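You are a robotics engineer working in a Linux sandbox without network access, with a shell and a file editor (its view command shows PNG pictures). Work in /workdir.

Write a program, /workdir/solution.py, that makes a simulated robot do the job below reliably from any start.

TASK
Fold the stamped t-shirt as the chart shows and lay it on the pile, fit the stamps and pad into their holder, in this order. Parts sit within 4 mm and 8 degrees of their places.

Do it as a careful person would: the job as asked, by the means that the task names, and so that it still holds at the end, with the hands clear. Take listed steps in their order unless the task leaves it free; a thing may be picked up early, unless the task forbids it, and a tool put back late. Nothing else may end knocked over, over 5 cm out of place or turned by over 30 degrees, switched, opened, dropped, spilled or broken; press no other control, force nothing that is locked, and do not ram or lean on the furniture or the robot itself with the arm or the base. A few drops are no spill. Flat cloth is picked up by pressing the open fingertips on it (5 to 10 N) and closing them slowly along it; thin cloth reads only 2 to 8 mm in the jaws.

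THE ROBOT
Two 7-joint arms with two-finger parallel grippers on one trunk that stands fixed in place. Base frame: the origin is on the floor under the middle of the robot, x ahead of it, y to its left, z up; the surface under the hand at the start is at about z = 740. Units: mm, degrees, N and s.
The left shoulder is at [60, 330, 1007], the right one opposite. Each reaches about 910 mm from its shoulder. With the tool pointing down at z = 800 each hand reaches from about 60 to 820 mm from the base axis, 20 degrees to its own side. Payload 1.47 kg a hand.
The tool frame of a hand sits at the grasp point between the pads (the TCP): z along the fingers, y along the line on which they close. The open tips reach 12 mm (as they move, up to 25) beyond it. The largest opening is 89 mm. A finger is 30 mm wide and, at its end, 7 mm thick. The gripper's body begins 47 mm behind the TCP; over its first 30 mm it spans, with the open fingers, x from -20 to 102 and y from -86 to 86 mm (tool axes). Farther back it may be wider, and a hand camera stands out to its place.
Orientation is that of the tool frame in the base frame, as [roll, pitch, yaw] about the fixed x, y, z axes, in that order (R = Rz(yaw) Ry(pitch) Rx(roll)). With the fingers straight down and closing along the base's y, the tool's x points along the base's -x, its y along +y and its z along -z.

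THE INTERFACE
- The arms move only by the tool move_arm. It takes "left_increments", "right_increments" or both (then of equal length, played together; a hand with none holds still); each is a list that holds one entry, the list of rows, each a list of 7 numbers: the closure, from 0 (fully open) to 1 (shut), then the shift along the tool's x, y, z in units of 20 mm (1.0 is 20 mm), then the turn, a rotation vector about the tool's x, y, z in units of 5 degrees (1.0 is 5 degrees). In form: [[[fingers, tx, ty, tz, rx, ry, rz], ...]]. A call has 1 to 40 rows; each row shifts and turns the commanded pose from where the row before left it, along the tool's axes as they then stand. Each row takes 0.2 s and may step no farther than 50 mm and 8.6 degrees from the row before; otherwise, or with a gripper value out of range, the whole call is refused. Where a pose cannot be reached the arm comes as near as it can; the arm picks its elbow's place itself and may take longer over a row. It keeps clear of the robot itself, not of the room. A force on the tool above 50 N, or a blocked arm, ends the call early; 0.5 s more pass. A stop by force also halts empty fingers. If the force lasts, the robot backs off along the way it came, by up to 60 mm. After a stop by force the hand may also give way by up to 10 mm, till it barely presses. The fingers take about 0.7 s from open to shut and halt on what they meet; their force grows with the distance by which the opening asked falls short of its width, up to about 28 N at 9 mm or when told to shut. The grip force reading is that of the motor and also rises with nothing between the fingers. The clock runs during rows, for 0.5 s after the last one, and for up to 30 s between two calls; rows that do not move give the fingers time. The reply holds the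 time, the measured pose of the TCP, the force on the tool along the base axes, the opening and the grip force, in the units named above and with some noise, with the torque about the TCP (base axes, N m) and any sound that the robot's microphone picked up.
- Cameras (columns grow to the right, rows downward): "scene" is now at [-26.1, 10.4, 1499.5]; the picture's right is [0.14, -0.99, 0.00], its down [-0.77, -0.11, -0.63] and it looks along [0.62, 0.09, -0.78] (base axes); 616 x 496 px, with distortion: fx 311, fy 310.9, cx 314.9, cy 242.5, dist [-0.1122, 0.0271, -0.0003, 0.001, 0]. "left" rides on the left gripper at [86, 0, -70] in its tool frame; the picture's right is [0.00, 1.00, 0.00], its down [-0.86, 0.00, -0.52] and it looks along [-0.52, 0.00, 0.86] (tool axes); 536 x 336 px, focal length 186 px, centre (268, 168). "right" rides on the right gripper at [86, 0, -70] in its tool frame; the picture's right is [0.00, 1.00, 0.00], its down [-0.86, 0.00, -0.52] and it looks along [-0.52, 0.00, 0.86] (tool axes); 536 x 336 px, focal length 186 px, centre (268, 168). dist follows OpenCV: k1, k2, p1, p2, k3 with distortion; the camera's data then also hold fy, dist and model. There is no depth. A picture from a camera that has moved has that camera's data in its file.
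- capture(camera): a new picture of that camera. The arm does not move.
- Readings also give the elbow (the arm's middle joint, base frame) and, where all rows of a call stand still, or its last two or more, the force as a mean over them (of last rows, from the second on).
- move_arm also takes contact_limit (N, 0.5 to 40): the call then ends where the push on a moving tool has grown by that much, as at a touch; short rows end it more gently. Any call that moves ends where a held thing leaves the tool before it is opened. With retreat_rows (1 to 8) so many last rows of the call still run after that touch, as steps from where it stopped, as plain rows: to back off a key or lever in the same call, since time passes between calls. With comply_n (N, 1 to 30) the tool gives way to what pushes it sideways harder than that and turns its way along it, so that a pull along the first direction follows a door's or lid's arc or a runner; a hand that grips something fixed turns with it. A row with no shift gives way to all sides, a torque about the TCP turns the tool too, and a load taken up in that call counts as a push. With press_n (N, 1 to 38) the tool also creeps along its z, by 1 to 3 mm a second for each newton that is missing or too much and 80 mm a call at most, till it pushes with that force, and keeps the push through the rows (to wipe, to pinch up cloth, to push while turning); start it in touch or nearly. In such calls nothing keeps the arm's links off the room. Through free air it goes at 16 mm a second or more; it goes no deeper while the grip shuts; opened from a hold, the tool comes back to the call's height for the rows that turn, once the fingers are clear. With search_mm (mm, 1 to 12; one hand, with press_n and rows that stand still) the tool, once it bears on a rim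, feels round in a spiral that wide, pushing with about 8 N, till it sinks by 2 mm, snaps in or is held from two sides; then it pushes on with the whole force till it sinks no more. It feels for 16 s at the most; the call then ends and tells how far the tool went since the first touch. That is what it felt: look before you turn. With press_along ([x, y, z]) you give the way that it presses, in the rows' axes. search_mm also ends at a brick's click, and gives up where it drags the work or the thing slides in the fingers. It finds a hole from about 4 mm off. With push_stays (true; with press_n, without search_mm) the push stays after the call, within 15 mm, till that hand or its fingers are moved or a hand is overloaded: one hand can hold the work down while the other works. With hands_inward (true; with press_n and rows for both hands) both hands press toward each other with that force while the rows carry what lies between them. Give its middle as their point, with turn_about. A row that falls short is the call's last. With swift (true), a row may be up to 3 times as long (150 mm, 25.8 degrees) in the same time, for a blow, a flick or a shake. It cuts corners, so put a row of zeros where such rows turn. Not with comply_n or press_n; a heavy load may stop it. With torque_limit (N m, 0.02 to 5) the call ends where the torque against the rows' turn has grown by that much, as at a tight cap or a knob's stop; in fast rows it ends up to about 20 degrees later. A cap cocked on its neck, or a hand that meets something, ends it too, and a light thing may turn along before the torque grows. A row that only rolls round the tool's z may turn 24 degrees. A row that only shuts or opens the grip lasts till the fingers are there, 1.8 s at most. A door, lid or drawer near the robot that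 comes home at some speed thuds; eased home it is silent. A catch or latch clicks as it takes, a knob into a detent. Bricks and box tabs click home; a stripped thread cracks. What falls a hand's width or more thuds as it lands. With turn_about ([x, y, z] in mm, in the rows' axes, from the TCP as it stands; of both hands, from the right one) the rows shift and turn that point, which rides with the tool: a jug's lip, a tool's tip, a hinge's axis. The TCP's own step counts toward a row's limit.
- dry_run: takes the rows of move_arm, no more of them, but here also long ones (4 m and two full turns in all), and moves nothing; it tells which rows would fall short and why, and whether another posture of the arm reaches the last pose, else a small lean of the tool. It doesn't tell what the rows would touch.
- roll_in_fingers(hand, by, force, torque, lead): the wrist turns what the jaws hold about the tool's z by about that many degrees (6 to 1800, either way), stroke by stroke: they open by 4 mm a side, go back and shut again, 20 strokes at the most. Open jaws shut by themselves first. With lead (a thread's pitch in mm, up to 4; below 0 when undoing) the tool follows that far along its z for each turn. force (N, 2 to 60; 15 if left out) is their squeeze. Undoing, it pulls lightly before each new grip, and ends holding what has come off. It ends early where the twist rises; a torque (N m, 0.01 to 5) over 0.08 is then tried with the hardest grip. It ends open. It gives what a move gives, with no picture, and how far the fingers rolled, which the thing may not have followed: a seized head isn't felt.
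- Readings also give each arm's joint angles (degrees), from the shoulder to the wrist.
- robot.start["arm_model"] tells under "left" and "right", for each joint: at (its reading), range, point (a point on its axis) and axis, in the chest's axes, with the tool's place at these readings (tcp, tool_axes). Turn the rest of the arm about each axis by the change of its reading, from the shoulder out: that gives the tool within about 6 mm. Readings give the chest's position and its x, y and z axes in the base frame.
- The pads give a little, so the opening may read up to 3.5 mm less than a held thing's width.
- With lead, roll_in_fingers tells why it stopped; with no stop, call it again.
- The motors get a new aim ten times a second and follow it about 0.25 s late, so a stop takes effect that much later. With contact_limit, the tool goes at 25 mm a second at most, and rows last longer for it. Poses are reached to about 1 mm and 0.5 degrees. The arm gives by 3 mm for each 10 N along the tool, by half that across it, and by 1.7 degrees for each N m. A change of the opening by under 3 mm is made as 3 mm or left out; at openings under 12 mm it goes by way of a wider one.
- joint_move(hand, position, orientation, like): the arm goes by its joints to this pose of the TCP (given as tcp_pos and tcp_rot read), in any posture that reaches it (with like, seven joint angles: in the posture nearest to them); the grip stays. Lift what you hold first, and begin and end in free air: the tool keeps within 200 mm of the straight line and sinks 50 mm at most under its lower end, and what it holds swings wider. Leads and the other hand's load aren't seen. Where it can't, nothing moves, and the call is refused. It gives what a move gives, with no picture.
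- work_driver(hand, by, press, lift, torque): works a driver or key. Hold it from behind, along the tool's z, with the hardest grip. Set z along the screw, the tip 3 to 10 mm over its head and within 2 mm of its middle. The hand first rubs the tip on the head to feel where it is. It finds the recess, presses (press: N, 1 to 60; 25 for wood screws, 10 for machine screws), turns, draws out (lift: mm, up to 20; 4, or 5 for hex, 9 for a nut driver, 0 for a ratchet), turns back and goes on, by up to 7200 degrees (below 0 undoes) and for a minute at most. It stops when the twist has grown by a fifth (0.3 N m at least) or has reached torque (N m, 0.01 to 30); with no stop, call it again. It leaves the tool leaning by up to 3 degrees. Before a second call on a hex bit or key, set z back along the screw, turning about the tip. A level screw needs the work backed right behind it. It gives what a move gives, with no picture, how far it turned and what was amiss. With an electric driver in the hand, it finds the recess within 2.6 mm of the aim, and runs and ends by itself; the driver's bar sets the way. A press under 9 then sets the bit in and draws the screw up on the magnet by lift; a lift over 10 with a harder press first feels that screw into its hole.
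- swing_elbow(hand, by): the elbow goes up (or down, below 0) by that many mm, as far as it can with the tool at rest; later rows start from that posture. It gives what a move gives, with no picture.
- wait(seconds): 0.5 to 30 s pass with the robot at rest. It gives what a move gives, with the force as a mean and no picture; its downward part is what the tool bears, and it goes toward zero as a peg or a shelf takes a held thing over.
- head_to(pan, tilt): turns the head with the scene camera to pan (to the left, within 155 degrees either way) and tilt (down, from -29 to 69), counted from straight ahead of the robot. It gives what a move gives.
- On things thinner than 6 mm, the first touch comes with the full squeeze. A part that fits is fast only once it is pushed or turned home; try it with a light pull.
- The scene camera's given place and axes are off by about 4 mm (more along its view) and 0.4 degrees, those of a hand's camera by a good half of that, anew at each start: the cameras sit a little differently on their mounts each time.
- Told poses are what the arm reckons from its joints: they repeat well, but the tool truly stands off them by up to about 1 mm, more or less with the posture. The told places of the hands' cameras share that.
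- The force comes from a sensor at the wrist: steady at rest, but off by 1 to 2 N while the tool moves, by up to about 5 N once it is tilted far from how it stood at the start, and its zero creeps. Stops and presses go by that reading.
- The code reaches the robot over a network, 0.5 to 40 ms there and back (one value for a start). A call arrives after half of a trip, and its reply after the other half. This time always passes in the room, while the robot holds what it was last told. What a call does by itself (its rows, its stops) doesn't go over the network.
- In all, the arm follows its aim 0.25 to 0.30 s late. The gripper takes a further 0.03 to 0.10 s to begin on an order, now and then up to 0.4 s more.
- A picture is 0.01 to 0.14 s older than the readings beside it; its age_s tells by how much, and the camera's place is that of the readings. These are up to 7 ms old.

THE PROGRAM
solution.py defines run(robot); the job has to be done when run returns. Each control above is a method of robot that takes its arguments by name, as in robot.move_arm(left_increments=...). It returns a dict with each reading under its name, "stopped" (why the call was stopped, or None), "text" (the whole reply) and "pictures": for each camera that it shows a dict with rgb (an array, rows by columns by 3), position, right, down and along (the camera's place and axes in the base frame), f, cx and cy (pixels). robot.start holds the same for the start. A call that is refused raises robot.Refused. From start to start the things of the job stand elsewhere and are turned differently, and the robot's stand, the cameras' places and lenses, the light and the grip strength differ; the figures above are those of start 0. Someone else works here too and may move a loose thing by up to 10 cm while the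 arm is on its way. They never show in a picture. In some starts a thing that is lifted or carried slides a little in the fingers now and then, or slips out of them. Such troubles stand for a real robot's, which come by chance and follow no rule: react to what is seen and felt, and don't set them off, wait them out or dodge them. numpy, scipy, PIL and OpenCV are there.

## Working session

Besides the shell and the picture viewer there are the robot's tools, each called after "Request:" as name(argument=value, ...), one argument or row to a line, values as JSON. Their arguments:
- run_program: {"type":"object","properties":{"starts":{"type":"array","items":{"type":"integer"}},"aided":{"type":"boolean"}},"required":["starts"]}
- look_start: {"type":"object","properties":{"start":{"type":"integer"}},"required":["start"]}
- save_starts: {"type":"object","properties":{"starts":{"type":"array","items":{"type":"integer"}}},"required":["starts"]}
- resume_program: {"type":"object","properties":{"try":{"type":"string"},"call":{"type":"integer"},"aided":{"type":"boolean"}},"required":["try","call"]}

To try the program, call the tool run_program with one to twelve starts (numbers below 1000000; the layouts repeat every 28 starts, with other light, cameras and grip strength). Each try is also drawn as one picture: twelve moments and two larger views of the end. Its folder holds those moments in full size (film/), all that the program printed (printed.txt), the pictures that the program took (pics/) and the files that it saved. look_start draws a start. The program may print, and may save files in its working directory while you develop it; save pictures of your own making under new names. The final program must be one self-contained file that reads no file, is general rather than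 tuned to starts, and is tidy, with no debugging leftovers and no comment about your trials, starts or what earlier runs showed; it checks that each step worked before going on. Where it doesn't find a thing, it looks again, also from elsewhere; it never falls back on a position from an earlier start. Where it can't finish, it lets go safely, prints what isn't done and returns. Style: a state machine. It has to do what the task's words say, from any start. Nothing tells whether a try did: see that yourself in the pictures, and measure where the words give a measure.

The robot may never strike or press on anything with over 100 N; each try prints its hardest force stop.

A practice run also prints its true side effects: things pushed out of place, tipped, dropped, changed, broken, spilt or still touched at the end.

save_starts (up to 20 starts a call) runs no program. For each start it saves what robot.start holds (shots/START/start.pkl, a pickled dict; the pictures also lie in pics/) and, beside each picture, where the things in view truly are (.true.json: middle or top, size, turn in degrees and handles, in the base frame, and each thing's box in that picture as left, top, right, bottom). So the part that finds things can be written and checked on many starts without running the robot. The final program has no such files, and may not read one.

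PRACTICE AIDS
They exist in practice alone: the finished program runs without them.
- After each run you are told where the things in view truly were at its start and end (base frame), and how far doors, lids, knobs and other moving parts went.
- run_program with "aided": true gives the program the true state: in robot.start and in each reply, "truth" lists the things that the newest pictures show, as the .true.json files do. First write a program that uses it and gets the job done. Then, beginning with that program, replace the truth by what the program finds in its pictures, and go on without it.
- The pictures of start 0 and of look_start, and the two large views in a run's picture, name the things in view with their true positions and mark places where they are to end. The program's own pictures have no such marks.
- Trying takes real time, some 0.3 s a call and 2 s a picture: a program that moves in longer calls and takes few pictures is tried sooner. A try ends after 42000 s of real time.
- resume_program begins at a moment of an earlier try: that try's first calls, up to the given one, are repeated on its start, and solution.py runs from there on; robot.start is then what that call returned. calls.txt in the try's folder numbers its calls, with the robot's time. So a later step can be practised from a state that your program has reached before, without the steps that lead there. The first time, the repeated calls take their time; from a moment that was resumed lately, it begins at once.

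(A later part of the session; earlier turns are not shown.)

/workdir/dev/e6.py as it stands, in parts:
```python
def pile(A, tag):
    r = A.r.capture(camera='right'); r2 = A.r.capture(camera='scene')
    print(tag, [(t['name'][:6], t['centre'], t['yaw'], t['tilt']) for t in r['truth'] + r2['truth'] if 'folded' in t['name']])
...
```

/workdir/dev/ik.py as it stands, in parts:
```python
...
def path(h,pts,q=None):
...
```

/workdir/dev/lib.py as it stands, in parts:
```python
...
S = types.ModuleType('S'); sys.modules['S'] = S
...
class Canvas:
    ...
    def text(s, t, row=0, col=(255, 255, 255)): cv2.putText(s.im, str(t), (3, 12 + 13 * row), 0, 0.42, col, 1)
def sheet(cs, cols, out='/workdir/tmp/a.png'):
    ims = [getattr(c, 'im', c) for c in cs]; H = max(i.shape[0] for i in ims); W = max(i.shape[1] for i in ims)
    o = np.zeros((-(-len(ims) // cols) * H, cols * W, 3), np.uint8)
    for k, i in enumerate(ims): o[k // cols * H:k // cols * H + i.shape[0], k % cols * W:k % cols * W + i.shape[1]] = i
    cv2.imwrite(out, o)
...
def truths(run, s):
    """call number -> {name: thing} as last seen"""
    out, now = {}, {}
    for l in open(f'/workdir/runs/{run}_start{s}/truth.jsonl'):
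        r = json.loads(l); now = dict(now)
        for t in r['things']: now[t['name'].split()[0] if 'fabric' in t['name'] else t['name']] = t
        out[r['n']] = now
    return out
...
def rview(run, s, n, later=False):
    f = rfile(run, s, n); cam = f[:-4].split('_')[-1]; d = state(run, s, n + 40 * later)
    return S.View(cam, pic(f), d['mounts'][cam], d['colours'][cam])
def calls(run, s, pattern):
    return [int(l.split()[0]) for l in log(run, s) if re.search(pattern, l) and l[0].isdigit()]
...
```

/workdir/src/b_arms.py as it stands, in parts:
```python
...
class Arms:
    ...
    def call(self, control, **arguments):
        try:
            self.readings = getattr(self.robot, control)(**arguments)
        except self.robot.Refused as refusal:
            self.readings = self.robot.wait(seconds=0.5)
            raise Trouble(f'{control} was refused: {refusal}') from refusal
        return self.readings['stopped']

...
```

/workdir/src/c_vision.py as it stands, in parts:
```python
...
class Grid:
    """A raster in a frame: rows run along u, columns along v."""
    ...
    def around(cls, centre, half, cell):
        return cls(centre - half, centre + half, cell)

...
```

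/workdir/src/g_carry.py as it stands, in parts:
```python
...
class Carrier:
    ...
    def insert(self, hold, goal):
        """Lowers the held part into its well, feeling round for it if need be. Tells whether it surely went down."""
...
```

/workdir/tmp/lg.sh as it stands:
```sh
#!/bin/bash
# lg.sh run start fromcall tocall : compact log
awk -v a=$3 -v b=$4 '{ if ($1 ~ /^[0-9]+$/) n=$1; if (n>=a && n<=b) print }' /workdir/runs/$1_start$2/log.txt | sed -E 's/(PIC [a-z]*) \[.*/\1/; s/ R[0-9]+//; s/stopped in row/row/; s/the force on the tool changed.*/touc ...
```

Request:
run_program(
  starts=[336,337,338,339,341,350,354,360,362],
  aided=true,
)

```text
start 336: the program ran to its end; ended at 545 s after 317 calls; force stops 0; side effects: shirt pile was pushed out of place; picture: runs/014_start336/film.png
truly, at the start (base frame, mm): stamped t-shirt middle [640.0, -99.0, 766.0], its own corners (two of the hem, then the upper outer ends) [[656.0, -109.0, 741.0], [634.0, -46.0, 741.0], [620.0, -6.0, 745.0], [689.0, -185.0, 741.0]], the middle of its top edge [663.0, 14.0, 741.0], 24% lying open; stamp holder middle [731.0, 253.0, 748.0], turned -22.0 degrees; round fabric stamp middle [444.0, 209.0, 754.0], turned 49.0 degrees; square fabric stamp middle [378.0, 183.0, 754.0], turned -101.0 degrees; hexagon fabric stamp middle [569.0, 125.0, 754.0], turned 145.0 degrees; oblong fabric stamp middle [471.0, 77.0, 754.0], turned 151.0 degrees; fabric ink pad middle [423.0, 300.0, 751.0], turned -80.0 degrees; folded t-shirt middle [529.0, -402.0, 771.0], turned -111.0 degrees; folded t-shirt middle [539.0, -398.0, 750.0], turned -114.0 degrees; folding chart middle [934.0, -119.0, 873.0], turned -93.0 degrees
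truly, at the end (base frame, mm): stamped t-shirt middle [575.0, -487.0, 766.0], its own corners (two of the hem, then the upper outer ends) [[628.0, -519.0, 748.0], [644.0, -576.0, 750.0], [579.0, -521.0, 754.0], [494.0, -412.0, 797.0]], the middle of its top edge [595.0, -549.0, 771.0], 18% lying open; stamp holder middle [728.0, 253.0, 748.0], turned -22.0 degrees; round fabric stamp middle [685.0, 304.0, 762.0], turned 57.0 degrees; square fabric stamp middle [740.0, 283.0, 762.0], turned -111.0 degrees; hexagon fabric stamp middle [664.0, 247.0, 762.0], turned 158.0 degrees; oblong fabric stamp middle [718.0, 227.0, 762.0], turned 158.0 degrees; fabric ink pad middle [781.0, 233.0, 759.0], turned -22.0 degrees
Not done: put the pile back

start 337: the program ran to its end; ended at 539 s after 303 calls; force stops 0; side effects: shirt pile was pushed out of place; picture: runs/014_start337/film.png
truly, at the start (base frame, mm): stamped t-shirt middle [570.0, -185.0, 766.0], its own corners (two of the hem, then the upper outer ends) [[589.0, -183.0, 741.0], [535.0, -145.0, 741.0], [500.0, -121.0, 745.0], [661.0, -224.0, 741.0]], the middle of its top edge [523.0, -80.0, 741.0], 24% lying open; stamp holder middle [605.0, 97.0, 748.0], turned 142.0 degrees; round fabric stamp middle [451.0, 331.0, 754.0], turned 98.0 degrees; square fabric stamp middle [446.0, -4.0, 754.0], turned 147.0 degrees; hexagon fabric stamp middle [352.0, 72.0, 754.0], turned -92.0 degrees; oblong fabric stamp middle [336.0, 232.0, 754.0], turned -83.0 degrees; fabric ink pad middle [438.0, 244.0, 751.0], turned 87.0 degrees; folded t-shirt middle [483.0, -477.0, 771.0], turned -75.0 degrees; folding chart middle [797.0, -275.0, 873.0], turned -92.0 degrees; folded t-shirt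 middle [493.0, -465.0, 750.0], turned -77.0 degrees
truly, at the end (base frame, mm): stamped t-shirt middle [527.0, -584.0, 764.0], its own corners (two of the hem, then the upper outer ends) [[592.0, -575.0, 749.0], [632.0, -565.0, 753.0], [537.0, -588.0, 773.0], [492.0, -530.0, 756.0]], the middle of its top edge [612.0, -540.0, 752.0], 17% lying open; stamp holder middle [604.0, 102.0, 748.0], turned 142.0 degrees; round fabric stamp middle [631.0, 42.0, 762.0], turned 89.0 degrees; square fabric stamp middle [585.0, 78.0, 762.0], turned 142.0 degrees; hexagon fabric stamp middle [668.0, 90.0, 762.0], turned -98.0 degrees; oblong fabric stamp middle [621.0, 125.0, 762.0], turned -38.0 degrees; fabric ink pad middle [559.0, 136.0, 759.0], turned 142.0 degrees; folded t-shirt middle [459.0, -443.0, 771.0], turned 106.0 degrees; folded t-shirt middle [447.0, -452.0, 750.0], turned 103.0 degrees
Trying to lay the shirt on the pile: a pinch missed the cloth
Not done: put the pile back

start 338: the simulator could not run this start; take another

start 339: the program ran to its end; ended at 432 s after 293 calls; force stops 0; side effects: none; picture: runs/014_start339/film.png
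truly, at the start (base frame, mm): stamped t-shirt middle [629.0, -202.0, 766.0], its own corners (two of the hem, then the upper outer ends) [[648.0, -205.0, 741.0], [606.0, -154.0, 741.0], [578.0, -123.0, 745.0], [706.0, -264.0, 741.0]], the middle of its top edge [609.0, -88.0, 741.0], 24% lying open; stamp holder middle [706.0, 223.0, 748.0], turned 90.0 degrees; round fabric stamp middle [587.0, -66.0, 756.0], turned -123.0 degrees; square fabric stamp middle [486.0, 305.0, 754.0], turned -16.0 degrees; hexagon fabric stamp middle [475.0, 178.0, 754.0], turned 142.0 degrees; oblong fabric stamp middle [601.0, 16.0, 754.0], turned -99.0 degrees; fabric ink pad middle [565.0, 190.0, 751.0], turned -17.0 degrees
truly, at the end (base frame, mm): stamped t-shirt middle [616.0, -54.0, 748.0], its own corners (two of the hem, then the upper outer ends) [[399.0, -100.0, 751.0], [397.0, -20.0, 753.0], [678.0, -14.0, 766.0], [729.0, -65.0, 766.0]], the middle of its top edge [796.0, -41.0, 742.0], 49% lying open; stamp holder middle [705.0, 222.0, 748.0], turned 91.0 degrees; round fabric stamp middle [676.0, 164.0, 762.0], turned -135.0 degrees; square fabric stamp middle [674.0, 222.0, 762.0], turned 1.0 degrees; hexagon fabric stamp middle [736.0, 165.0, 762.0], turned 151.0 degrees; oblong fabric stamp middle [733.0, 222.0, 762.0], turned -89.0 degrees; fabric ink pad middle [704.0, 278.0, 759.0], turned -89.0 degrees; folded t-shirt middle [578.0, -653.0, 771.0], turned -75.0 degrees; folded t-shirt middle [587.0, -641.0, 750.0], turned -77.0 degrees
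Trying to fold the sides and sleeves in: the left hand fell short
Trying to fold the sides and sleeves in: the left hand fell short
Trying to fold the sides and sleeves in: the left hand fell short
Trying to fold the sides and sleeves in: the left hand fell short
Trying to fold the sides and sleeves in: the left hand fell short
Trying to fold the sides and sleeves in: the left hand fell short
Trying to fold the sides and sleeves in: the left hand fell short
Trying to fold the sides and sleeves in: the left hand fell short
Not done: fold the sides and sleeves in

start 341: the program ran to its end; ended at 542 s after 296 calls; force stops 0; side effects: shirt pile was pushed out of place; picture: runs/014_start341/film.png
truly, at the start (base frame, mm): stamped t-shirt middle [583.0, -172.0, 766.0], its own corners (two of the hem, then the upper outer ends) [[602.0, -175.0, 741.0], [557.0, -125.0, 741.0], [529.0, -94.0, 745.0], [663.0, -231.0, 741.0]], the middle of its top edge [560.0, -59.0, 741.0], 24% lying open; stamp holder middle [525.0, 110.0, 748.0], turned 151.0 degrees; round fabric stamp middle [678.0, 298.0, 754.0], turned -29.0 degrees; square fabric stamp middle [459.0, 258.0, 754.0], turned 92.0 degrees; hexagon fabric stamp middle [368.0, 9.0, 754.0], turned 131.0 degrees; oblong fabric stamp middle [741.0, 270.0, 754.0], turned 164.0 degrees; fabric ink pad middle [537.0, 386.0, 751.0], turned -81.0 degrees
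truly, at the end (base frame, mm): stamped t-shirt middle [509.0, -583.0, 760.0], its own corners (two of the hem, then the upper outer ends) [[620.0, -535.0, 754.0], [607.0, -501.0, 751.0], [492.0, -588.0, 778.0], [449.0, -517.0, 766.0]], the middle of its top edge [577.0, -562.0, 787.0], 21% lying open; stamp holder middle [525.0, 109.0, 748.0], turned 152.0 degrees; round fabric stamp middle [561.0, 54.0, 762.0], turned -41.0 degrees; square fabric stamp middle [510.0, 82.0, 762.0], turned 62.0 degrees; hexagon fabric stamp middle [590.0, 107.0, 762.0], turned 92.0 degrees; oblong fabric stamp middle [537.0, 133.0, 762.0], turned 152.0 degrees; fabric ink pad middle [475.0, 136.0, 759.0], turned -28.0 degrees; folded t-shirt middle [476.0, -427.0, 771.0], turned 78.0 degrees; folded t-shirt middle [466.0, -425.0, 750.0], turned 75.0 degrees
Trying to lay the shirt on the pile: a pinch missed the cloth
Trying to lay the shirt on the pile: a pinch missed the cloth
Trying to put the pile back: the fingers missed the pile
Not done: put the pile back

start 350: the program ran to its end; ended at 560 s after 315 calls; force stops 0; side effects: none; picture: runs/014_start350/film.png
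truly, at the start (base frame, mm): stamped t-shirt middle [572.0, -430.0, 766.0], its own corners (two of the hem, then the upper outer ends) [[591.0, -432.0, 741.0], [545.0, -384.0, 741.0], [515.0, -354.0, 745.0], [653.0, -486.0, 741.0]], the middle of its top edge [545.0, -318.0, 741.0], 24% lying open; stamp holder middle [695.0, 38.0, 748.0], turned 121.0 degrees; round fabric stamp middle [357.0, -45.0, 754.0], turned -166.0 degrees; square fabric stamp middle [508.0, 55.0, 754.0], turned 11.0 degrees; hexagon fabric stamp middle [408.0, -161.0, 754.0], turned 24.0 degrees; oblong fabric stamp middle [404.0, 149.0, 754.0], turned -119.0 degrees; fabric ink pad middle [492.0, 147.0, 751.0], turned -152.0 degrees
truly, at the end (base frame, mm): stamped t-shirt middle [520.0, -63.0, 753.0], its own corners (two of the hem, then the upper outer ends) [[608.0, -103.0, 752.0], [612.0, -37.0, 751.0], [548.0, -28.0, 757.0], [551.0, -114.0, 758.0]], the middle of its top edge [639.0, -53.0, 742.0], 27% lying open; stamp holder middle [698.0, 37.0, 748.0], turned 122.0 degrees; round fabric stamp middle [703.0, -28.0, 762.0], turned 127.0 degrees; square fabric stamp middle [672.0, 20.0, 762.0], turned 33.0 degrees; hexagon fabric stamp middle [753.0, 3.0, 762.0], turned 122.0 degrees; oblong fabric stamp middle [722.0, 52.0, 762.0], turned -58.0 degrees; fabric ink pad middle [668.0, 84.0, 759.0], turned 122.0 degrees; folded t-shirt middle [489.0, -617.0, 771.0], turned -83.0 degrees; folded t-shirt middle [501.0, -610.0, 750.0], turned -85.0 degrees
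Trying to lay the shirt on the pile: a pinch missed the cloth
Trying to lay the shirt on the pile: a pinch missed the cloth
Trying to lay the shirt on the pile: a pinch missed the cloth
Trying to fit the stamps and the pad: the square stamp is not squarely in the fingers
Not done: lay the shirt on the pile

start 354: the program ran to its end; ended at 588 s after 340 calls; force stops 0; side effects: shirt pile was pushed out of place; picture: runs/014_start354/film.png
truly, at the start (base frame, mm): stamped t-shirt middle [615.0, -124.0, 766.0], its own corners (two of the hem, then the upper outer ends) [[629.0, -136.0, 741.0], [616.0, -70.0, 741.0], [607.0, -29.0, 745.0], [653.0, -215.0, 741.0]], the middle of its top edge [652.0, -15.0, 741.0], 24% lying open; stamp holder middle [682.0, 264.0, 748.0], turned -105.0 degrees; round fabric stamp middle [365.0, 393.0, 754.0], turned -43.0 degrees; square fabric stamp middle [495.0, 125.0, 754.0], turned 86.0 degrees; hexagon fabric stamp middle [408.0, 104.0, 754.0], turned -127.0 degrees; oblong fabric stamp middle [434.0, 208.0, 754.0], turned 48.0 degrees; fabric ink pad middle [411.0, 295.0, 751.0], turned 36.0 degrees
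truly, at the end (base frame, mm): stamped t-shirt middle [574.0, -554.0, 758.0], its own corners (two of the hem, then the upper outer ends) [[414.0, -521.0, 749.0], [556.0, -572.0, 748.0], [575.0, -478.0, 749.0], [639.0, -512.0, 765.0]], the middle of its top edge [652.0, -440.0, 742.0], 31% lying open; stamp holder middle [683.0, 261.0, 748.0], turned -105.0 degrees; round fabric stamp middle [728.0, 310.0, 762.0], turned -62.0 degrees; square fabric stamp middle [713.0, 253.0, 762.0], turned 75.0 degrees; hexagon fabric stamp middle [670.0, 325.0, 762.0], turned -105.0 degrees; oblong fabric stamp middle [656.0, 268.0, 762.0], turned 76.0 degrees; fabric ink pad middle [669.0, 206.0, 759.0], turned 75.0 degrees
Trying to lay the shirt on the pile: a pinch missed the cloth
Trying to put the pile back: the fingers missed the pile
Trying to put the pile back: the fingers missed the pile
Trying to put the pile back: the fingers missed the pile
Trying to put the pile back: the fingers missed the pile
Trying to put the pile back: the fingers missed the pile
Trying to put the pile back: the fingers missed the pile
Not done: put the pile back

start 360: the program ran to its end; ended at 1510 s after 1183 calls; force stops 0; side effects: none; picture: runs/014_start360/film.png
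truly, at the start (base frame, mm): stamped t-shirt middle [529.0, -539.0, 766.0], its own corners (two of the hem, then the upper outer ends) [[544.0, -550.0, 741.0], [527.0, -486.0, 741.0], [515.0, -445.0, 745.0], [574.0, -627.0, 741.0]], the middle of its top edge [558.0, -428.0, 741.0], 24% lying open; stamp holder middle [687.0, -180.0, 748.0], turned 31.0 degrees; round fabric stamp middle [423.0, -331.0, 754.0], turned 178.0 degrees; square fabric stamp middle [501.0, -177.0, 754.0], turned -6.0 degrees; hexagon fabric stamp middle [329.0, -207.0, 754.0], turned 92.0 degrees; oblong fabric stamp middle [372.0, -85.0, 754.0], turned -104.0 degrees; fabric ink pad middle [383.0, 31.0, 751.0], turned -98.0 degrees; folded t-shirt middle [489.0, -845.0, 771.0], turned -60.0 degrees; folding chart middle [801.0, -562.0, 873.0], turned -95.0 degrees; folded t-shirt middle [494.0, -840.0, 750.0], turned -63.0 degrees
truly, at the end (base frame, mm): stamped t-shirt middle [443.0, -106.0, 740.0], its own corners (two of the hem, then the upper outer ends) [[278.0, -160.0, 671.0], [274.0, -102.0, 665.0], [531.0, -55.0, 754.0], [561.0, -143.0, 763.0]], the middle of its top edge [633.0, -83.0, 742.0], 43% lying open; stamp holder middle [690.0, -188.0, 748.0], turned 43.0 degrees; round fabric stamp middle [627.0, -204.0, 762.0], turned -47.0 degrees; square fabric stamp middle [670.0, -165.0, 762.0], turned -47.0 degrees; hexagon fabric stamp middle [666.0, -247.0, 762.0], turned 103.0 degrees; oblong fabric stamp middle [709.0, -207.0, 762.0], turned -137.0 degrees; fabric ink pad middle [732.0, -150.0, 764.0], turned -137.0 degrees; folded t-shirt middle [489.0, -845.0, 771.0], turned -60.0 degrees; folded t-shirt middle [494.0, -840.0, 750.0], turned -63.0 degrees
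Trying to clear the work zone: the hexagon stamp is not squarely in the fingers
Trying to fold the hem up to the collar: the left hand fell short
Trying to fold the hem up to the collar: a pinch missed the cloth
Trying to fold the hem up to the collar: a pinch missed the cloth
Trying to fold the hem up to the collar: a pinch missed the cloth
Trying to fit the stamps and the pad: the ink pad is not where it was
Trying to fit the stamps and the pad: the ink pad is not where it was
Trying to fit the stamps and the pad: the ink pad is not where it was
Not done: fold the hem up to the collar, fit the stamps and the pad

start 362: the program ran to its end; ended at 593 s after 370 calls; force stops 0; side effects: shirt pile was pushed out of place; picture: runs/014_start362/film.png
truly, at the start (base frame, mm): stamped t-shirt middle [537.0, -199.0, 766.0], its own corners (two of the hem, then the upper outer ends) [[553.0, -209.0, 741.0], [529.0, -146.0, 741.0], [513.0, -107.0, 745.0], [590.0, -282.0, 741.0]], the middle of its top edge [555.0, -86.0, 741.0], 24% lying open; stamp holder middle [662.0, 246.0, 748.0], turned -162.0 degrees; round fabric stamp middle [312.0, 290.0, 754.0], turned -163.0 degrees; square fabric stamp middle [412.0, 230.0, 754.0], turned -180.0 degrees; hexagon fabric stamp middle [366.0, 148.0, 754.0], turned -71.0 degrees; oblong fabric stamp middle [566.0, 81.0, 754.0], turned 168.0 degrees; fabric ink pad middle [492.0, 275.0, 751.0], turned 150.0 degrees; folding chart middle [789.0, -305.0, 873.0], turned -84.0 degrees
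truly, at the end (base frame, mm): stamped t-shirt middle [465.0, -578.0, 761.0], its own corners (two of the hem, then the upper outer ends) [[423.0, -473.0, 751.0], [455.0, -483.0, 752.0], [482.0, -513.0, 763.0], [551.0, -589.0, 743.0]], the middle of its top edge [486.0, -627.0, 785.0], 22% lying open; stamp holder middle [662.0, 246.0, 748.0], turned -162.0 degrees; round fabric stamp middle [727.0, 235.0, 762.0], turned 179.0 degrees; square fabric stamp middle [671.0, 216.0, 762.0], turned -161.0 degrees; hexagon fabric stamp middle [707.0, 292.0, 762.0], turned -102.0 degrees; oblong fabric stamp middle [652.0, 278.0, 767.0], turned -163.0 degrees; fabric ink pad middle [609.0, 228.0, 759.0], turned -162.0 degrees
Trying to spread the shirt face down: move_arm was refused: the controller broke the call off; the robot may have moved
Trying to put the pile back: the fingers missed the pile
Trying to put the pile back: the fingers missed the pile
Trying to put the pile back: the fingers missed the pile
Trying to put the pile back: the fingers missed the pile
Trying to put the pile back: the fingers missed the pile
Trying to put the pile back: the fingers missed the pile
Trying to fit the stamps and the pad: the hexagon stamp is not squarely in the fingers
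Not done: put the pile back
```

```bash
cd /workdir; for s in 336 337 339 341 350 354 360 362; do echo $s $(grep -E '^==' runs/014_start$s/log.txt | awk '{print $2":"$4}' | uniq -w 6 | tr '\n' ' ') $(tail -1 runs/014_start$s/log.txt); done; ls runs/014_start338; tail -3 runs/014_start338/log.txt
```

```text
336 SURVEY:0 CLEAR:24 OPEN_OUT:104 FLATTEN:121 FOLD_SIDES:130 FOLD_HEM:146 FETCH_PILE:153 STACK:161 RETURN_PILE:170 FIT:227 FIT:254 FIT:269 FIT:284 FIT:299 FIT:314 END:545.4 == END t 545.4 real 6815
337 SURVEY:0 CLEAR:31 OPEN_OUT:77 FLATTEN:93 FOLD_SIDES:102 FOLD_HEM:118 FETCH_PILE:123 STACK:132 RETURN_PILE:151 FIT:209 FIT:239 FIT:254 FIT:269 FIT:284 FIT:299 END:539.0 == END t 539.0 real 6836
339 SURVEY:0 CLEAR:27 OPEN_OUT:93 FLATTEN:109 FOLD_SIDES:118 RETURN_HOLDER:155 FIT:170 FIT:225 FIT:240 FIT:255 FIT:270 FIT:285 FIT:290 END:432.4 == END t 432.4 real 3895
341 SURVEY:0 CLEAR:28 OPEN_OUT:59 FLATTEN:75 FOLD_SIDES:84 FOLD_HEM:100 FETCH_PILE:105 STACK:115 RETURN_PILE:144 FIT:203 FIT:218 FIT:245 FIT:260 FIT:275 FIT:292 END:542.3 == END t 542.3 real 7058
350 SURVEY:0 CLEAR:27 OPEN_OUT:112 FLATTEN:128 FOLD_SIDES:137 FOLD_HEM:153 FETCH_PILE:158 STACK:168 RETURN_PILE:197 FIT:222 FIT:232 FIT:251 FIT:266 FIT:281 FIT:296 FIT:311 END:559.5 == END t 559.5 real 5417
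354 SURVEY:0 CLEAR:28 OPEN_OUT:82 FLATTEN:98 FOLD_SIDES:108 FOLD_HEM:125 FETCH_PILE:130 STACK:139 RETURN_PILE:158 FIT:216 FIT:271 FIT:286 FIT:301 FIT:316 FIT:331 END:588.4 == END t 588.4 real 6609
360 SURVEY:0 CLEAR:25 OPEN_OUT:128 FLATTEN:144 FOLD_SIDES:156 FOLD_HEM:172 RETURN_HOLDER:201 FIT:215 FIT:245 FIT:302 FIT:358 FIT:364 FIT:386 FIT:416 FIT:421 FIT:448 FIT:506 FIT:512 FIT:576 FIT:631 FIT:689 FIT:747 FIT:752 FIT:775 FIT:833 FIT:891 FIT:949 FIT:1007 FIT:1123 END:1510.0 == END t 1510.0 real 12678
362 SURVEY:0 CLEAR:26 OPEN_OUT:80 FLATTEN:96 FOLD_SIDES:109 FOLD_HEM:126 FETCH_PILE:131 STACK:141 RETURN_PILE:150 FIT:210 FIT:234 FIT:249 FIT:264 FIT:320 FIT:330 FIT:352 FIT:367 END:592.5 == END t 592.5 real 6542
log.txt
pics
printed.txt
solution.py
state_0.pkl
state_138.pkl
state_205.pkl
state_254.pkl
state_29.pkl
state_43.pkl
state_56.pkl
state_66.pkl
truth.jsonl
  .. tips [([826, -348], -38, 0.13), ([781, -353], -87, 0.3), ([426, 4], 141, 0.33), ([551, 47], 72, 0.34), ([498, -228], -135, 0.41)]
266 travel<pinch<open_out<open_out 14 t376 R1635 l[546, 35, 833] j[32, -21, -45] o45.1 F[0, 0, 0] 
267 pinch<open_out<open_out 2 t377 R1673 l[549, 36, 774] j[29, -24, -43] o45.1 F[0, 0, 0] 
```

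View /workdir/runs/014_start336/film.png

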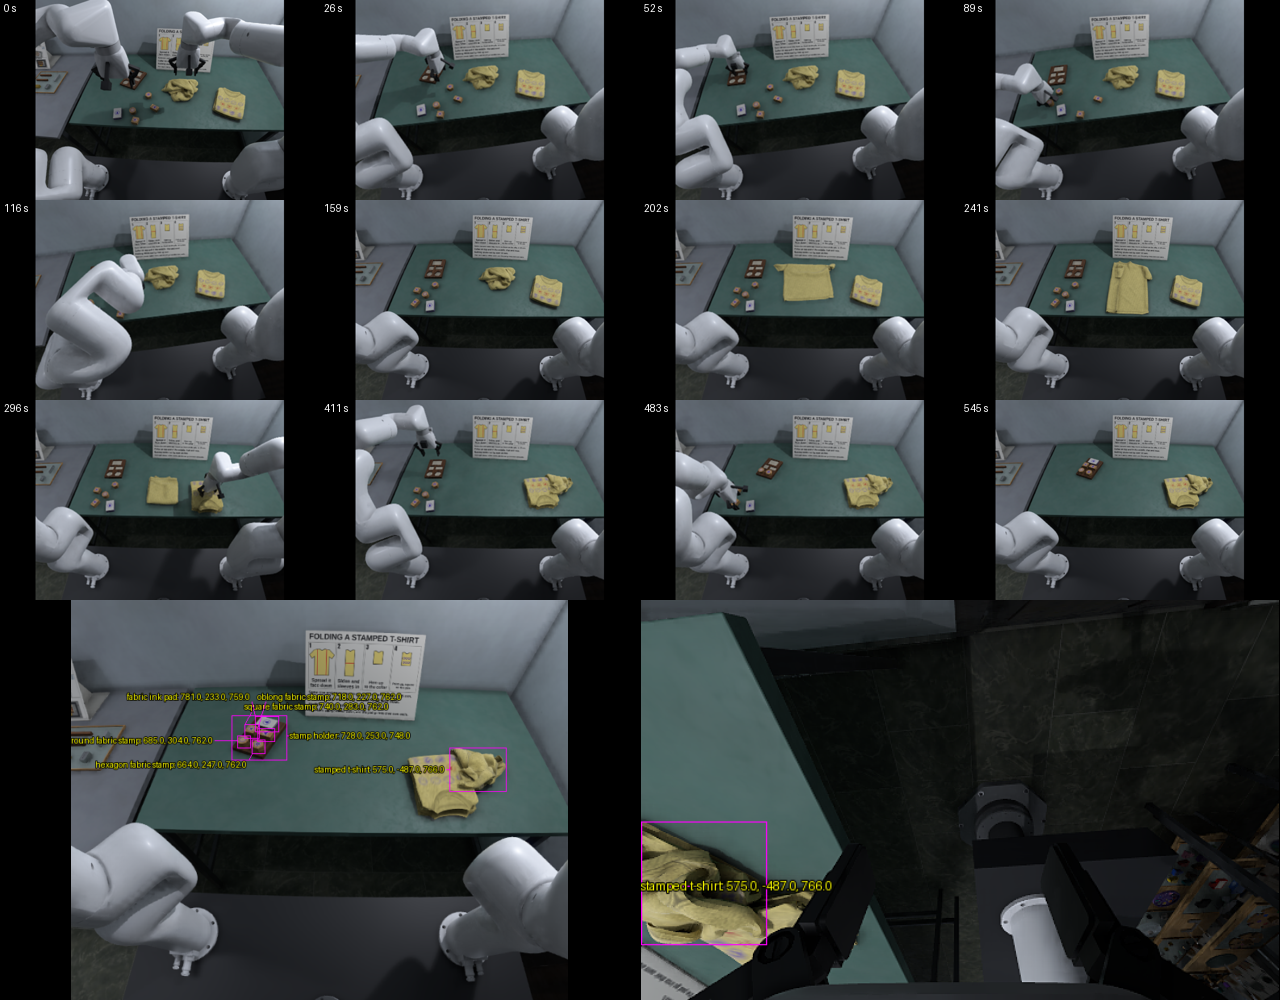

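```bash
cd /workdir; tmp/lg.sh 014 336 146 192 200
```

```text
146 look_toward PIC scene
  .. hem (365.4,13.2,-2.4)
== FOLD_HEM call 146 t 260
147 travel<pinch 12 t263 l[368, 83, 839] j[66, 36, 95] o40.1 F[0, 0, 0] r[364, -57, 839] j[85, 62, 86] o40.3 F[0, 0, 1] 
148 pinch 2 t265 l[370, 85, 779] j[61, 1, 119] o40.1 F[0, 0, 0] r[366, -59, 778] j[103, 71, 79] o40.3 F[0, 0, 1] 
149 pinch 10 t267 l[389, 80, 770] j[52, -6, 123] o3.1 F[-2, 0, 6] r[382, -56, 770] j[107, 73, 77] o2.4 F[-2, 0, 6] 
150 fold_hem<fold_hem 25 t274 l[594, 77, 783] j[136, 54, 77] o3.1 F[0, 0, 2] r[588, -68, 783] j[38, -20, 128] o2.4 F[0, 1, 1] 
151 release 7 t276 l[608, 76, 832] j[133, 49, 80] o29.5 F[0, 0, 0] r[602, -69, 833] j[41, -18, 126] o30.0 F[0, 0, 0] 
152 travel<rest 14 t279 l[168, 729, 907] j[76, 36, 85] o29.5 F[0, 0, 0] 
153 rest joint_move t281 l[168, 729, 906] j[-2, 0, 113] o29.5 F[0, 0, -1] 
== FETCH_PILE call 153 t 281
154 travel<close_view 8 t284 r[529, -402, 1038] j[37, 1, 89] o88.8 F[0, 0, 0] 
155 close_view PIC right
  .. sight_pile pile(530.6,-399.9,-21.3)
156 travel 8 t286 r[531, -400, 806] j[38, -19, -1] o88.8 F[-1, 0, 0] 
157 touch_down 7 t288 r[531, -401, 793] j[36, -21, 0] o88.8 F[0, 0, 0] STOP row 6 (right hand): touch
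158 slide_pile<fetch_pile 37 t296 r[489, -264, 788] j[12, -6, 170] o89.5 F[0, -1, 9] 
159 lift_off 4 t297 r[486, -264, 844] j[13, -1, 167] o88.8 F[0, 0, 0] 
== FETCH_PILE call 159 t 297
160 travel<close_view 7 t299 r[489, -265, 1037] j[9, 1, 89] o88.8 F[0, 0, 0] 
161 close_view PIC right
  .. sight_pile pile(482.6,-255.6,180.6)
== STACK call 161 t 299
162 travel<close_view 6 t301 r[536, 2, 1028] j[22, -9, 95] o88.8 F[0, 0, 0] 
163 close_view PIC right
  .. packet ('(532.5,11.5,-1.1)', [215, 186])
164 travel<pinch 14 t304 l[635, 74, 844] j[35, -19, 122] o58.3 F[-1, -1, 1] r[633, -61, 844] j[13, -2, 116] o58.1 F[0, 0, 1] 
165 pinch 2 t305 l[636, 82, 782] j[33, -22, 123] o58.3 F[0, 0, 0] r[632, -58, 782] j[14, -4, 117] o58.1 F[0, 0, 1] 
166 pinch 10 t308 l[612, 76, 772] j[32, -23, 125] o4.1 F[2, 0, 10] r[609, -57, 772] j[14, -4, 117] o4.3 F[2, 0, 8] 
167 sweep 14 t311 l[426, 83, 1014] j[44, 17, 109] o3.6 F[0, 0, -1] r[422, -56, 1014] j[20, 9, 121] o4.1 F[0, 0, 0] 
168 sweep 15 t315 l[600, -181, 1018] j[39, -27, 143] o3.6 F[0, 0, -1] r[606, -322, 1018] j[2, 7, 86] o4.1 F[0, 0, 0] 
169 sweep 14 t318 l[410, -188, 818] j[40, -30, 163] o3.6 F[0, 0, 2] r[411, -325, 817] j[1, 13, 77] o4.1 F[0, 0, 1] 
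170 release 7 t320 l[391, -188, 867] j[44, -27, 164] o40.3 F[0, 0, 0] r[391, -326, 867] j[1, 10, 79] o40.1 F[0, 0, 0] 
== RETURN_PILE call 170 t 320
171 travel<rest 16 t325 l[170, 729, 903] j[-6, -1, 120] o40.3 F[0, 0, 0] 
172 travel<close_view 5 t326 r[483, -258, 1039] j[10, 2, 88] o88.8 F[0, 0, 0] 
173 close_view PIC right
  .. packet ('(506.1,-244.8,185.4)', [263, 194])
  .. sight_pile pile(506.1,-244.8,185.4)
174 travel 7 t328 r[507, -244, 837] j[8, -2, 16] o88.8 F[0, 0, 1] 
175 touch_down 14 t331 r[507, -245, 807] j[7, -2, 16] o88.8 F[0, 0, 3] STOP row 10 (right hand): touch
176 slide_pile<return_pile 37 t339 r[530, -399, 793] j[22, -12, -155] o88.8 F[-1, 0, 1] 
177 lift_off 4 t340 r[530, -400, 854] j[24, -6, -158] o88.8 F[0, 0, 0] 
== RETURN_PILE call 177 t 340
178 travel<close_view 7 t342 r[531, -396, 1038] j[21, 0, -90] o88.8 F[0, 0, 1] 
179 close_view PIC right
  .. packet ('(501.5,-331.9,347.6)', [201, 172])
  .. sight_pile pile(501.5,-331.9,347.6)
180 travel 7 t344 r[501, -333, 836] j[24, -4, 3] o88.8 F[0, 0, 1] 
181 touch_down 14 t347 r[502, -333, 799] j[26, -9, 6] o88.8 F[-1, 0, 2] STOP row 11 (right hand): touch
182 slide_pile<return_pile 11 t350 r[530, -400, 792] j[19, -10, 14] o88.8 F[0, 0, 1] 
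183 lift_off 4 t351 r[529, -399, 852] j[21, -5, 10] o88.8 F[-1, 0, 0] 
== RETURN_PILE call 183 t 351
184 travel<close_view 5 t353 r[532, -400, 1039] j[20, 0, 7] o88.8 F[-1, 0, 0] 
185 close_view PIC right
  .. packet ('(514.2,-327.7,310.0)', [251, 177])
  .. sight_pile pile(514.2,-327.7,310.0)
186 travel 5 t355 r[515, -329, 837] j[22, -6, 4] o88.8 F[0, 0, 0] 
187 touch_down 14 t358 r[515, -329, 796] j[24, -10, 7] o88.8 F[-1, 0, 2] STOP row 12 (right hand): touch
188 slide_pile<return_pile 14 t361 r[530, -399, 792] j[25, -14, -33] o88.8 F[-1, 0, 1] 
189 lift_off 4 t363 r[529, -399, 851] j[28, -8, -38] o88.8 F[0, 0, 1] 
== RETURN_PILE call 189 t 363
190 travel<close_view 5 t365 r[532, -398, 1039] j[27, 0, -44] o88.8 F[0, 0, 0] 
191 close_view PIC right
  .. packet ('(517.3,-330.7,322.7)', [245, 170])
  .. sight_pile pile(517.3,-330.7,322.7)
192 travel 5 t367 r[518, -331, 835] j[28, -7, 5] o88.8 F[-1, 0, 1] 
```

```bash
cd /workdir; cat > tmp/p.py <<'EOF'
# p.py run half cell cols  start:call[:x,y] ...  -> rectified views about the shirt
import sys; sys.path.insert(0,'/workdir/dev')
from lib import *
run=sys.argv[1]; half=float(sys.argv[2]); cell=float(sys.argv[3]); cols=int(sys.argv[4]); cs=[]
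for a in sys.argv[5:]:
    f=a.split(':'); s=f[0]; r=run
    if '/' in s: r,s=s.split('/')
    n=int(f[1]) if f[1].isdigit() else calls(r,s,f[1].split('#')[0]+'.* PIC ')[int(f[1].split('#')[1])]
    v=rview(r,s,n); T=truths(r,s); t=T[max(k for k in T if k<=n)]
    c=np.array(list(map(float,f[2].split(',')))) if len(f)>2 else np.array(t['stamped t-shirt']['centre'])
    cv=Canvas(v,S.Grid.around(c[:2],half,cell),c[2] if len(c)>2 else 750); cv.text(f'{s}:{n} {c[:2].round()}',0,(0,0,255)); cs.append(cv)
sheet(cs,cols)
EOF
for s in 336 337 341 350 354 362; do echo $s $(grep -E 'PIC' runs/014_start$s/log.txt | grep -E 'fold|stack|pile|flatten|open_out' | awk '{n=split($2,a,"<"); print $1":"a[n]"/"substr($4,1,1)}' | tr '\n' ' '); done
```

```text
336 7:survey/r 9:survey/r 107:open_out/s 109:open_out/r 115:open_out/s 123:flatten/s 130:flatten/s 131:fold_sides/s 139:fold_sides/s 146:fold_sides/s 155:fetch_pile/r 161:fetch_pile/r 163:stack/r 173:return_pile/r 179:return_pile/r 185:return_pile/r 191:return_pile/r 197:return_pile/r 203:return_pile/r 209:return_pile/r
337 9:survey/r 11:survey/r 79:open_out/s 81:open_out/r 87:open_out/s 95:flatten/s 102:flatten/s 103:fold_sides/s 110:fold_sides/s 118:fold_sides/s 126:fetch_pile/r 132:fetch_pile/r 134:stack/r 144:stack/r 154:return_pile/r 160:return_pile/r 166:return_pile/r 172:return_pile/r 178:return_pile/r 184:return_pile/r 190:return_pile/r
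341 9:survey/r 11:survey/r 61:open_out/s 63:open_out/r 69:open_out/s 77:flatten/s 84:flatten/s 85:fold_sides/s 92:fold_sides/s 100:fold_sides/s 108:fetch_pile/r 115:fetch_pile/r 117:stack/r 127:stack/r 137:stack/r 147:return_pile/r 154:return_pile/r 160:return_pile/r 166:return_pile/r 172:return_pile/r 178:return_pile/r 184:return_pile/r
350 9:survey/r 11:survey/r 114:open_out/s 116:open_out/r 122:open_out/s 130:flatten/s 137:flatten/s 138:fold_sides/s 145:fold_sides/s 153:fold_sides/s 161:fetch_pile/r 168:fetch_pile/r 170:stack/r 180:stack/r 190:stack/r 200:return_pile/r 207:return_pile/r
354 9:survey/r 11:survey/r 84:open_out/s 86:open_out/r 92:open_out/s 101:flatten/s 108:flatten/s 109:fold_sides/s 117:fold_sides/s 125:fold_sides/s 133:fetch_pile/r 139:fetch_pile/r 141:stack/r 151:stack/r 161:return_pile/r 167:return_pile/r 173:return_pile/r 179:return_pile/r 185:return_pile/r 191:return_pile/r 197:return_pile/r
362 9:survey/r 11:survey/r 82:open_out/s 84:open_out/r 90:open_out/s 98:flatten/s 109:flatten/s 110:fold_sides/s 117:fold_sides/s 126:fold_sides/s 134:fetch_pile/r 141:fetch_pile/r 143:stack/r 154:return_pile/r 161:return_pile/r 167:return_pile/r 173:return_pile/r 179:return_pile/r 185:return_pile/r 191:return_pile/r
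```

```bash
cd /workdir; python3 tmp/p.py 014 170 1.1 5 336:163 336:161:483,-256,780 336:173:483,-256,795 336:179:510,-340,780 336:185:510,-340,780 362:143 362:141:410,-300,780 362:154:410,-300,795 362:161 337:134 337:144 337:154  350:170 350:180 350:190
```

```text
(no output)
```

View /workdir/tmp/a.png

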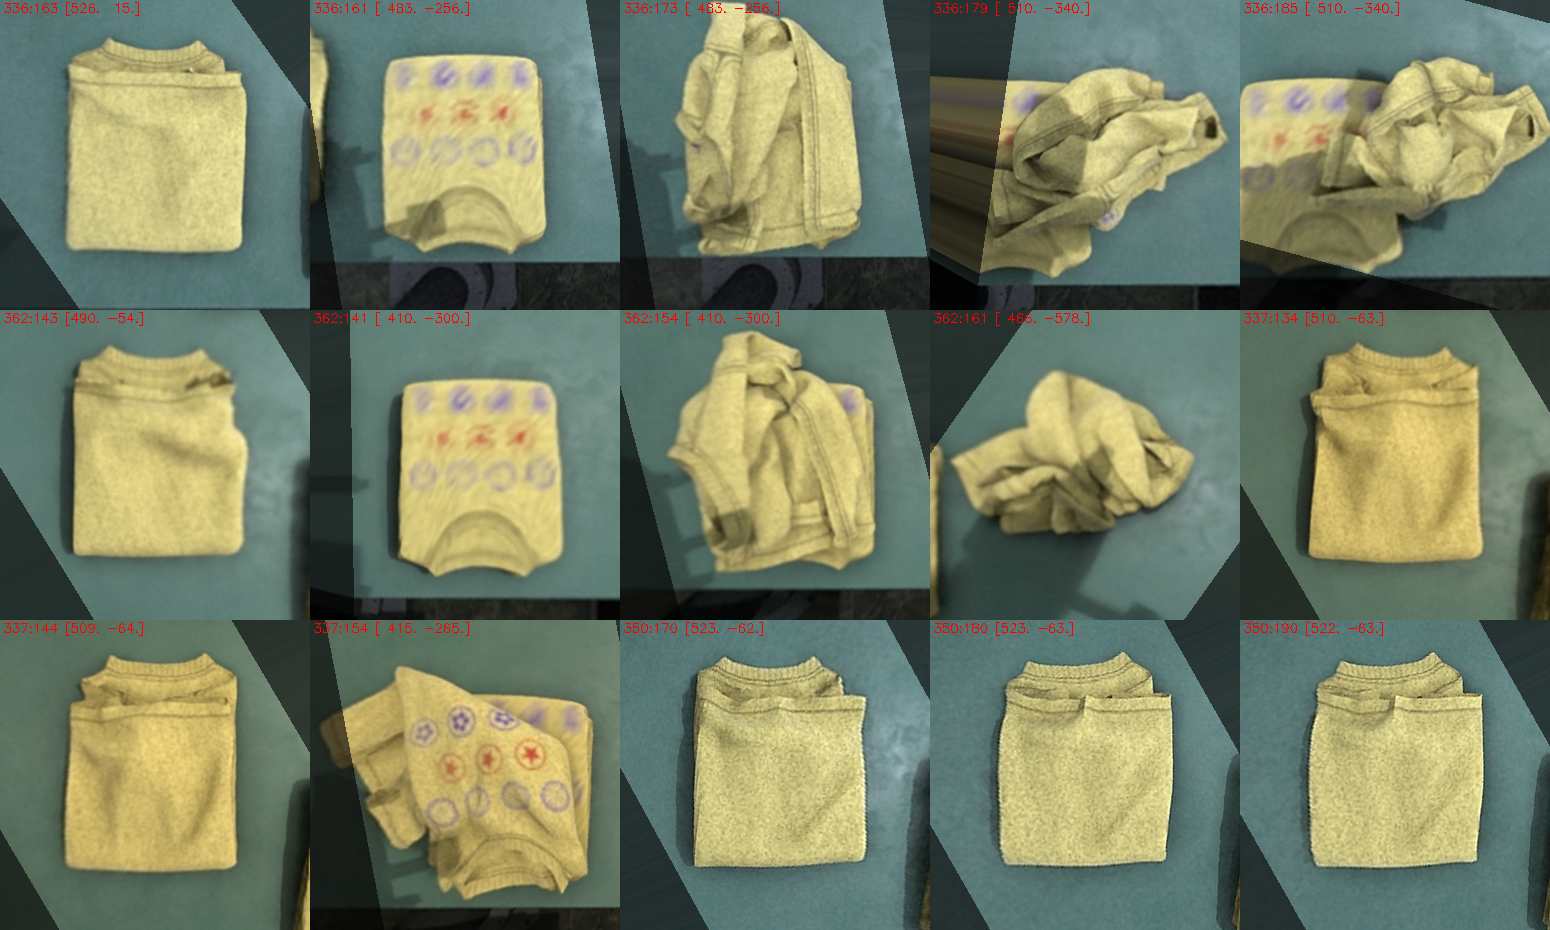

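```bash
cd /workdir
A=""; for s in 336 337 339 341 350 354 360 362; do A="$A $s:fold_sides#0"; done; for s in 336 337 341 350 354 360 362; do A="$A $s:fold_sides#2"; done;  python3 tmp/p.py 014 280 2.0 5 $A; grep -E '^==' runs/014_start336/log.txt | awk '{print $2,$4,$6}' | uniq -w 7 | tr '\n' ';'; echo; for n in 24 104 121 130 146 153 161 170 227 314; do grep -E "^$n |^$((n-1)) " runs/014_start336/log.txt | grep -oE 't[0-9]+ R[0-9]+' | tail -1; done | tr '\n' ';'
```

```text
SURVEY 0 0;CLEAR 24 36;CLEAR 37 56;CLEAR 50 75;CLEAR 63 92;CLEAR 76 111;CLEAR 91 134;CLEAR 104 154;OPEN_OUT 104 154;FLATTEN 121 198;FOLD_SIDES 130 222;FOLD_HEM 146 260;FETCH_PILE 153 281;STACK 161 299;RETURN_PILE 170 320;FIT 227 426;FIT 254 458;FIT 269 479;FIT 284 499;FIT 299 518;FIT 314 539;END 545.4 6815;
t36 R105;t154 R467;t198 R2007;t222 R2602;t260 R3389;t281 R3726;t299 R3808;t320 R4391;t426 R6429;t539 R6798;
```

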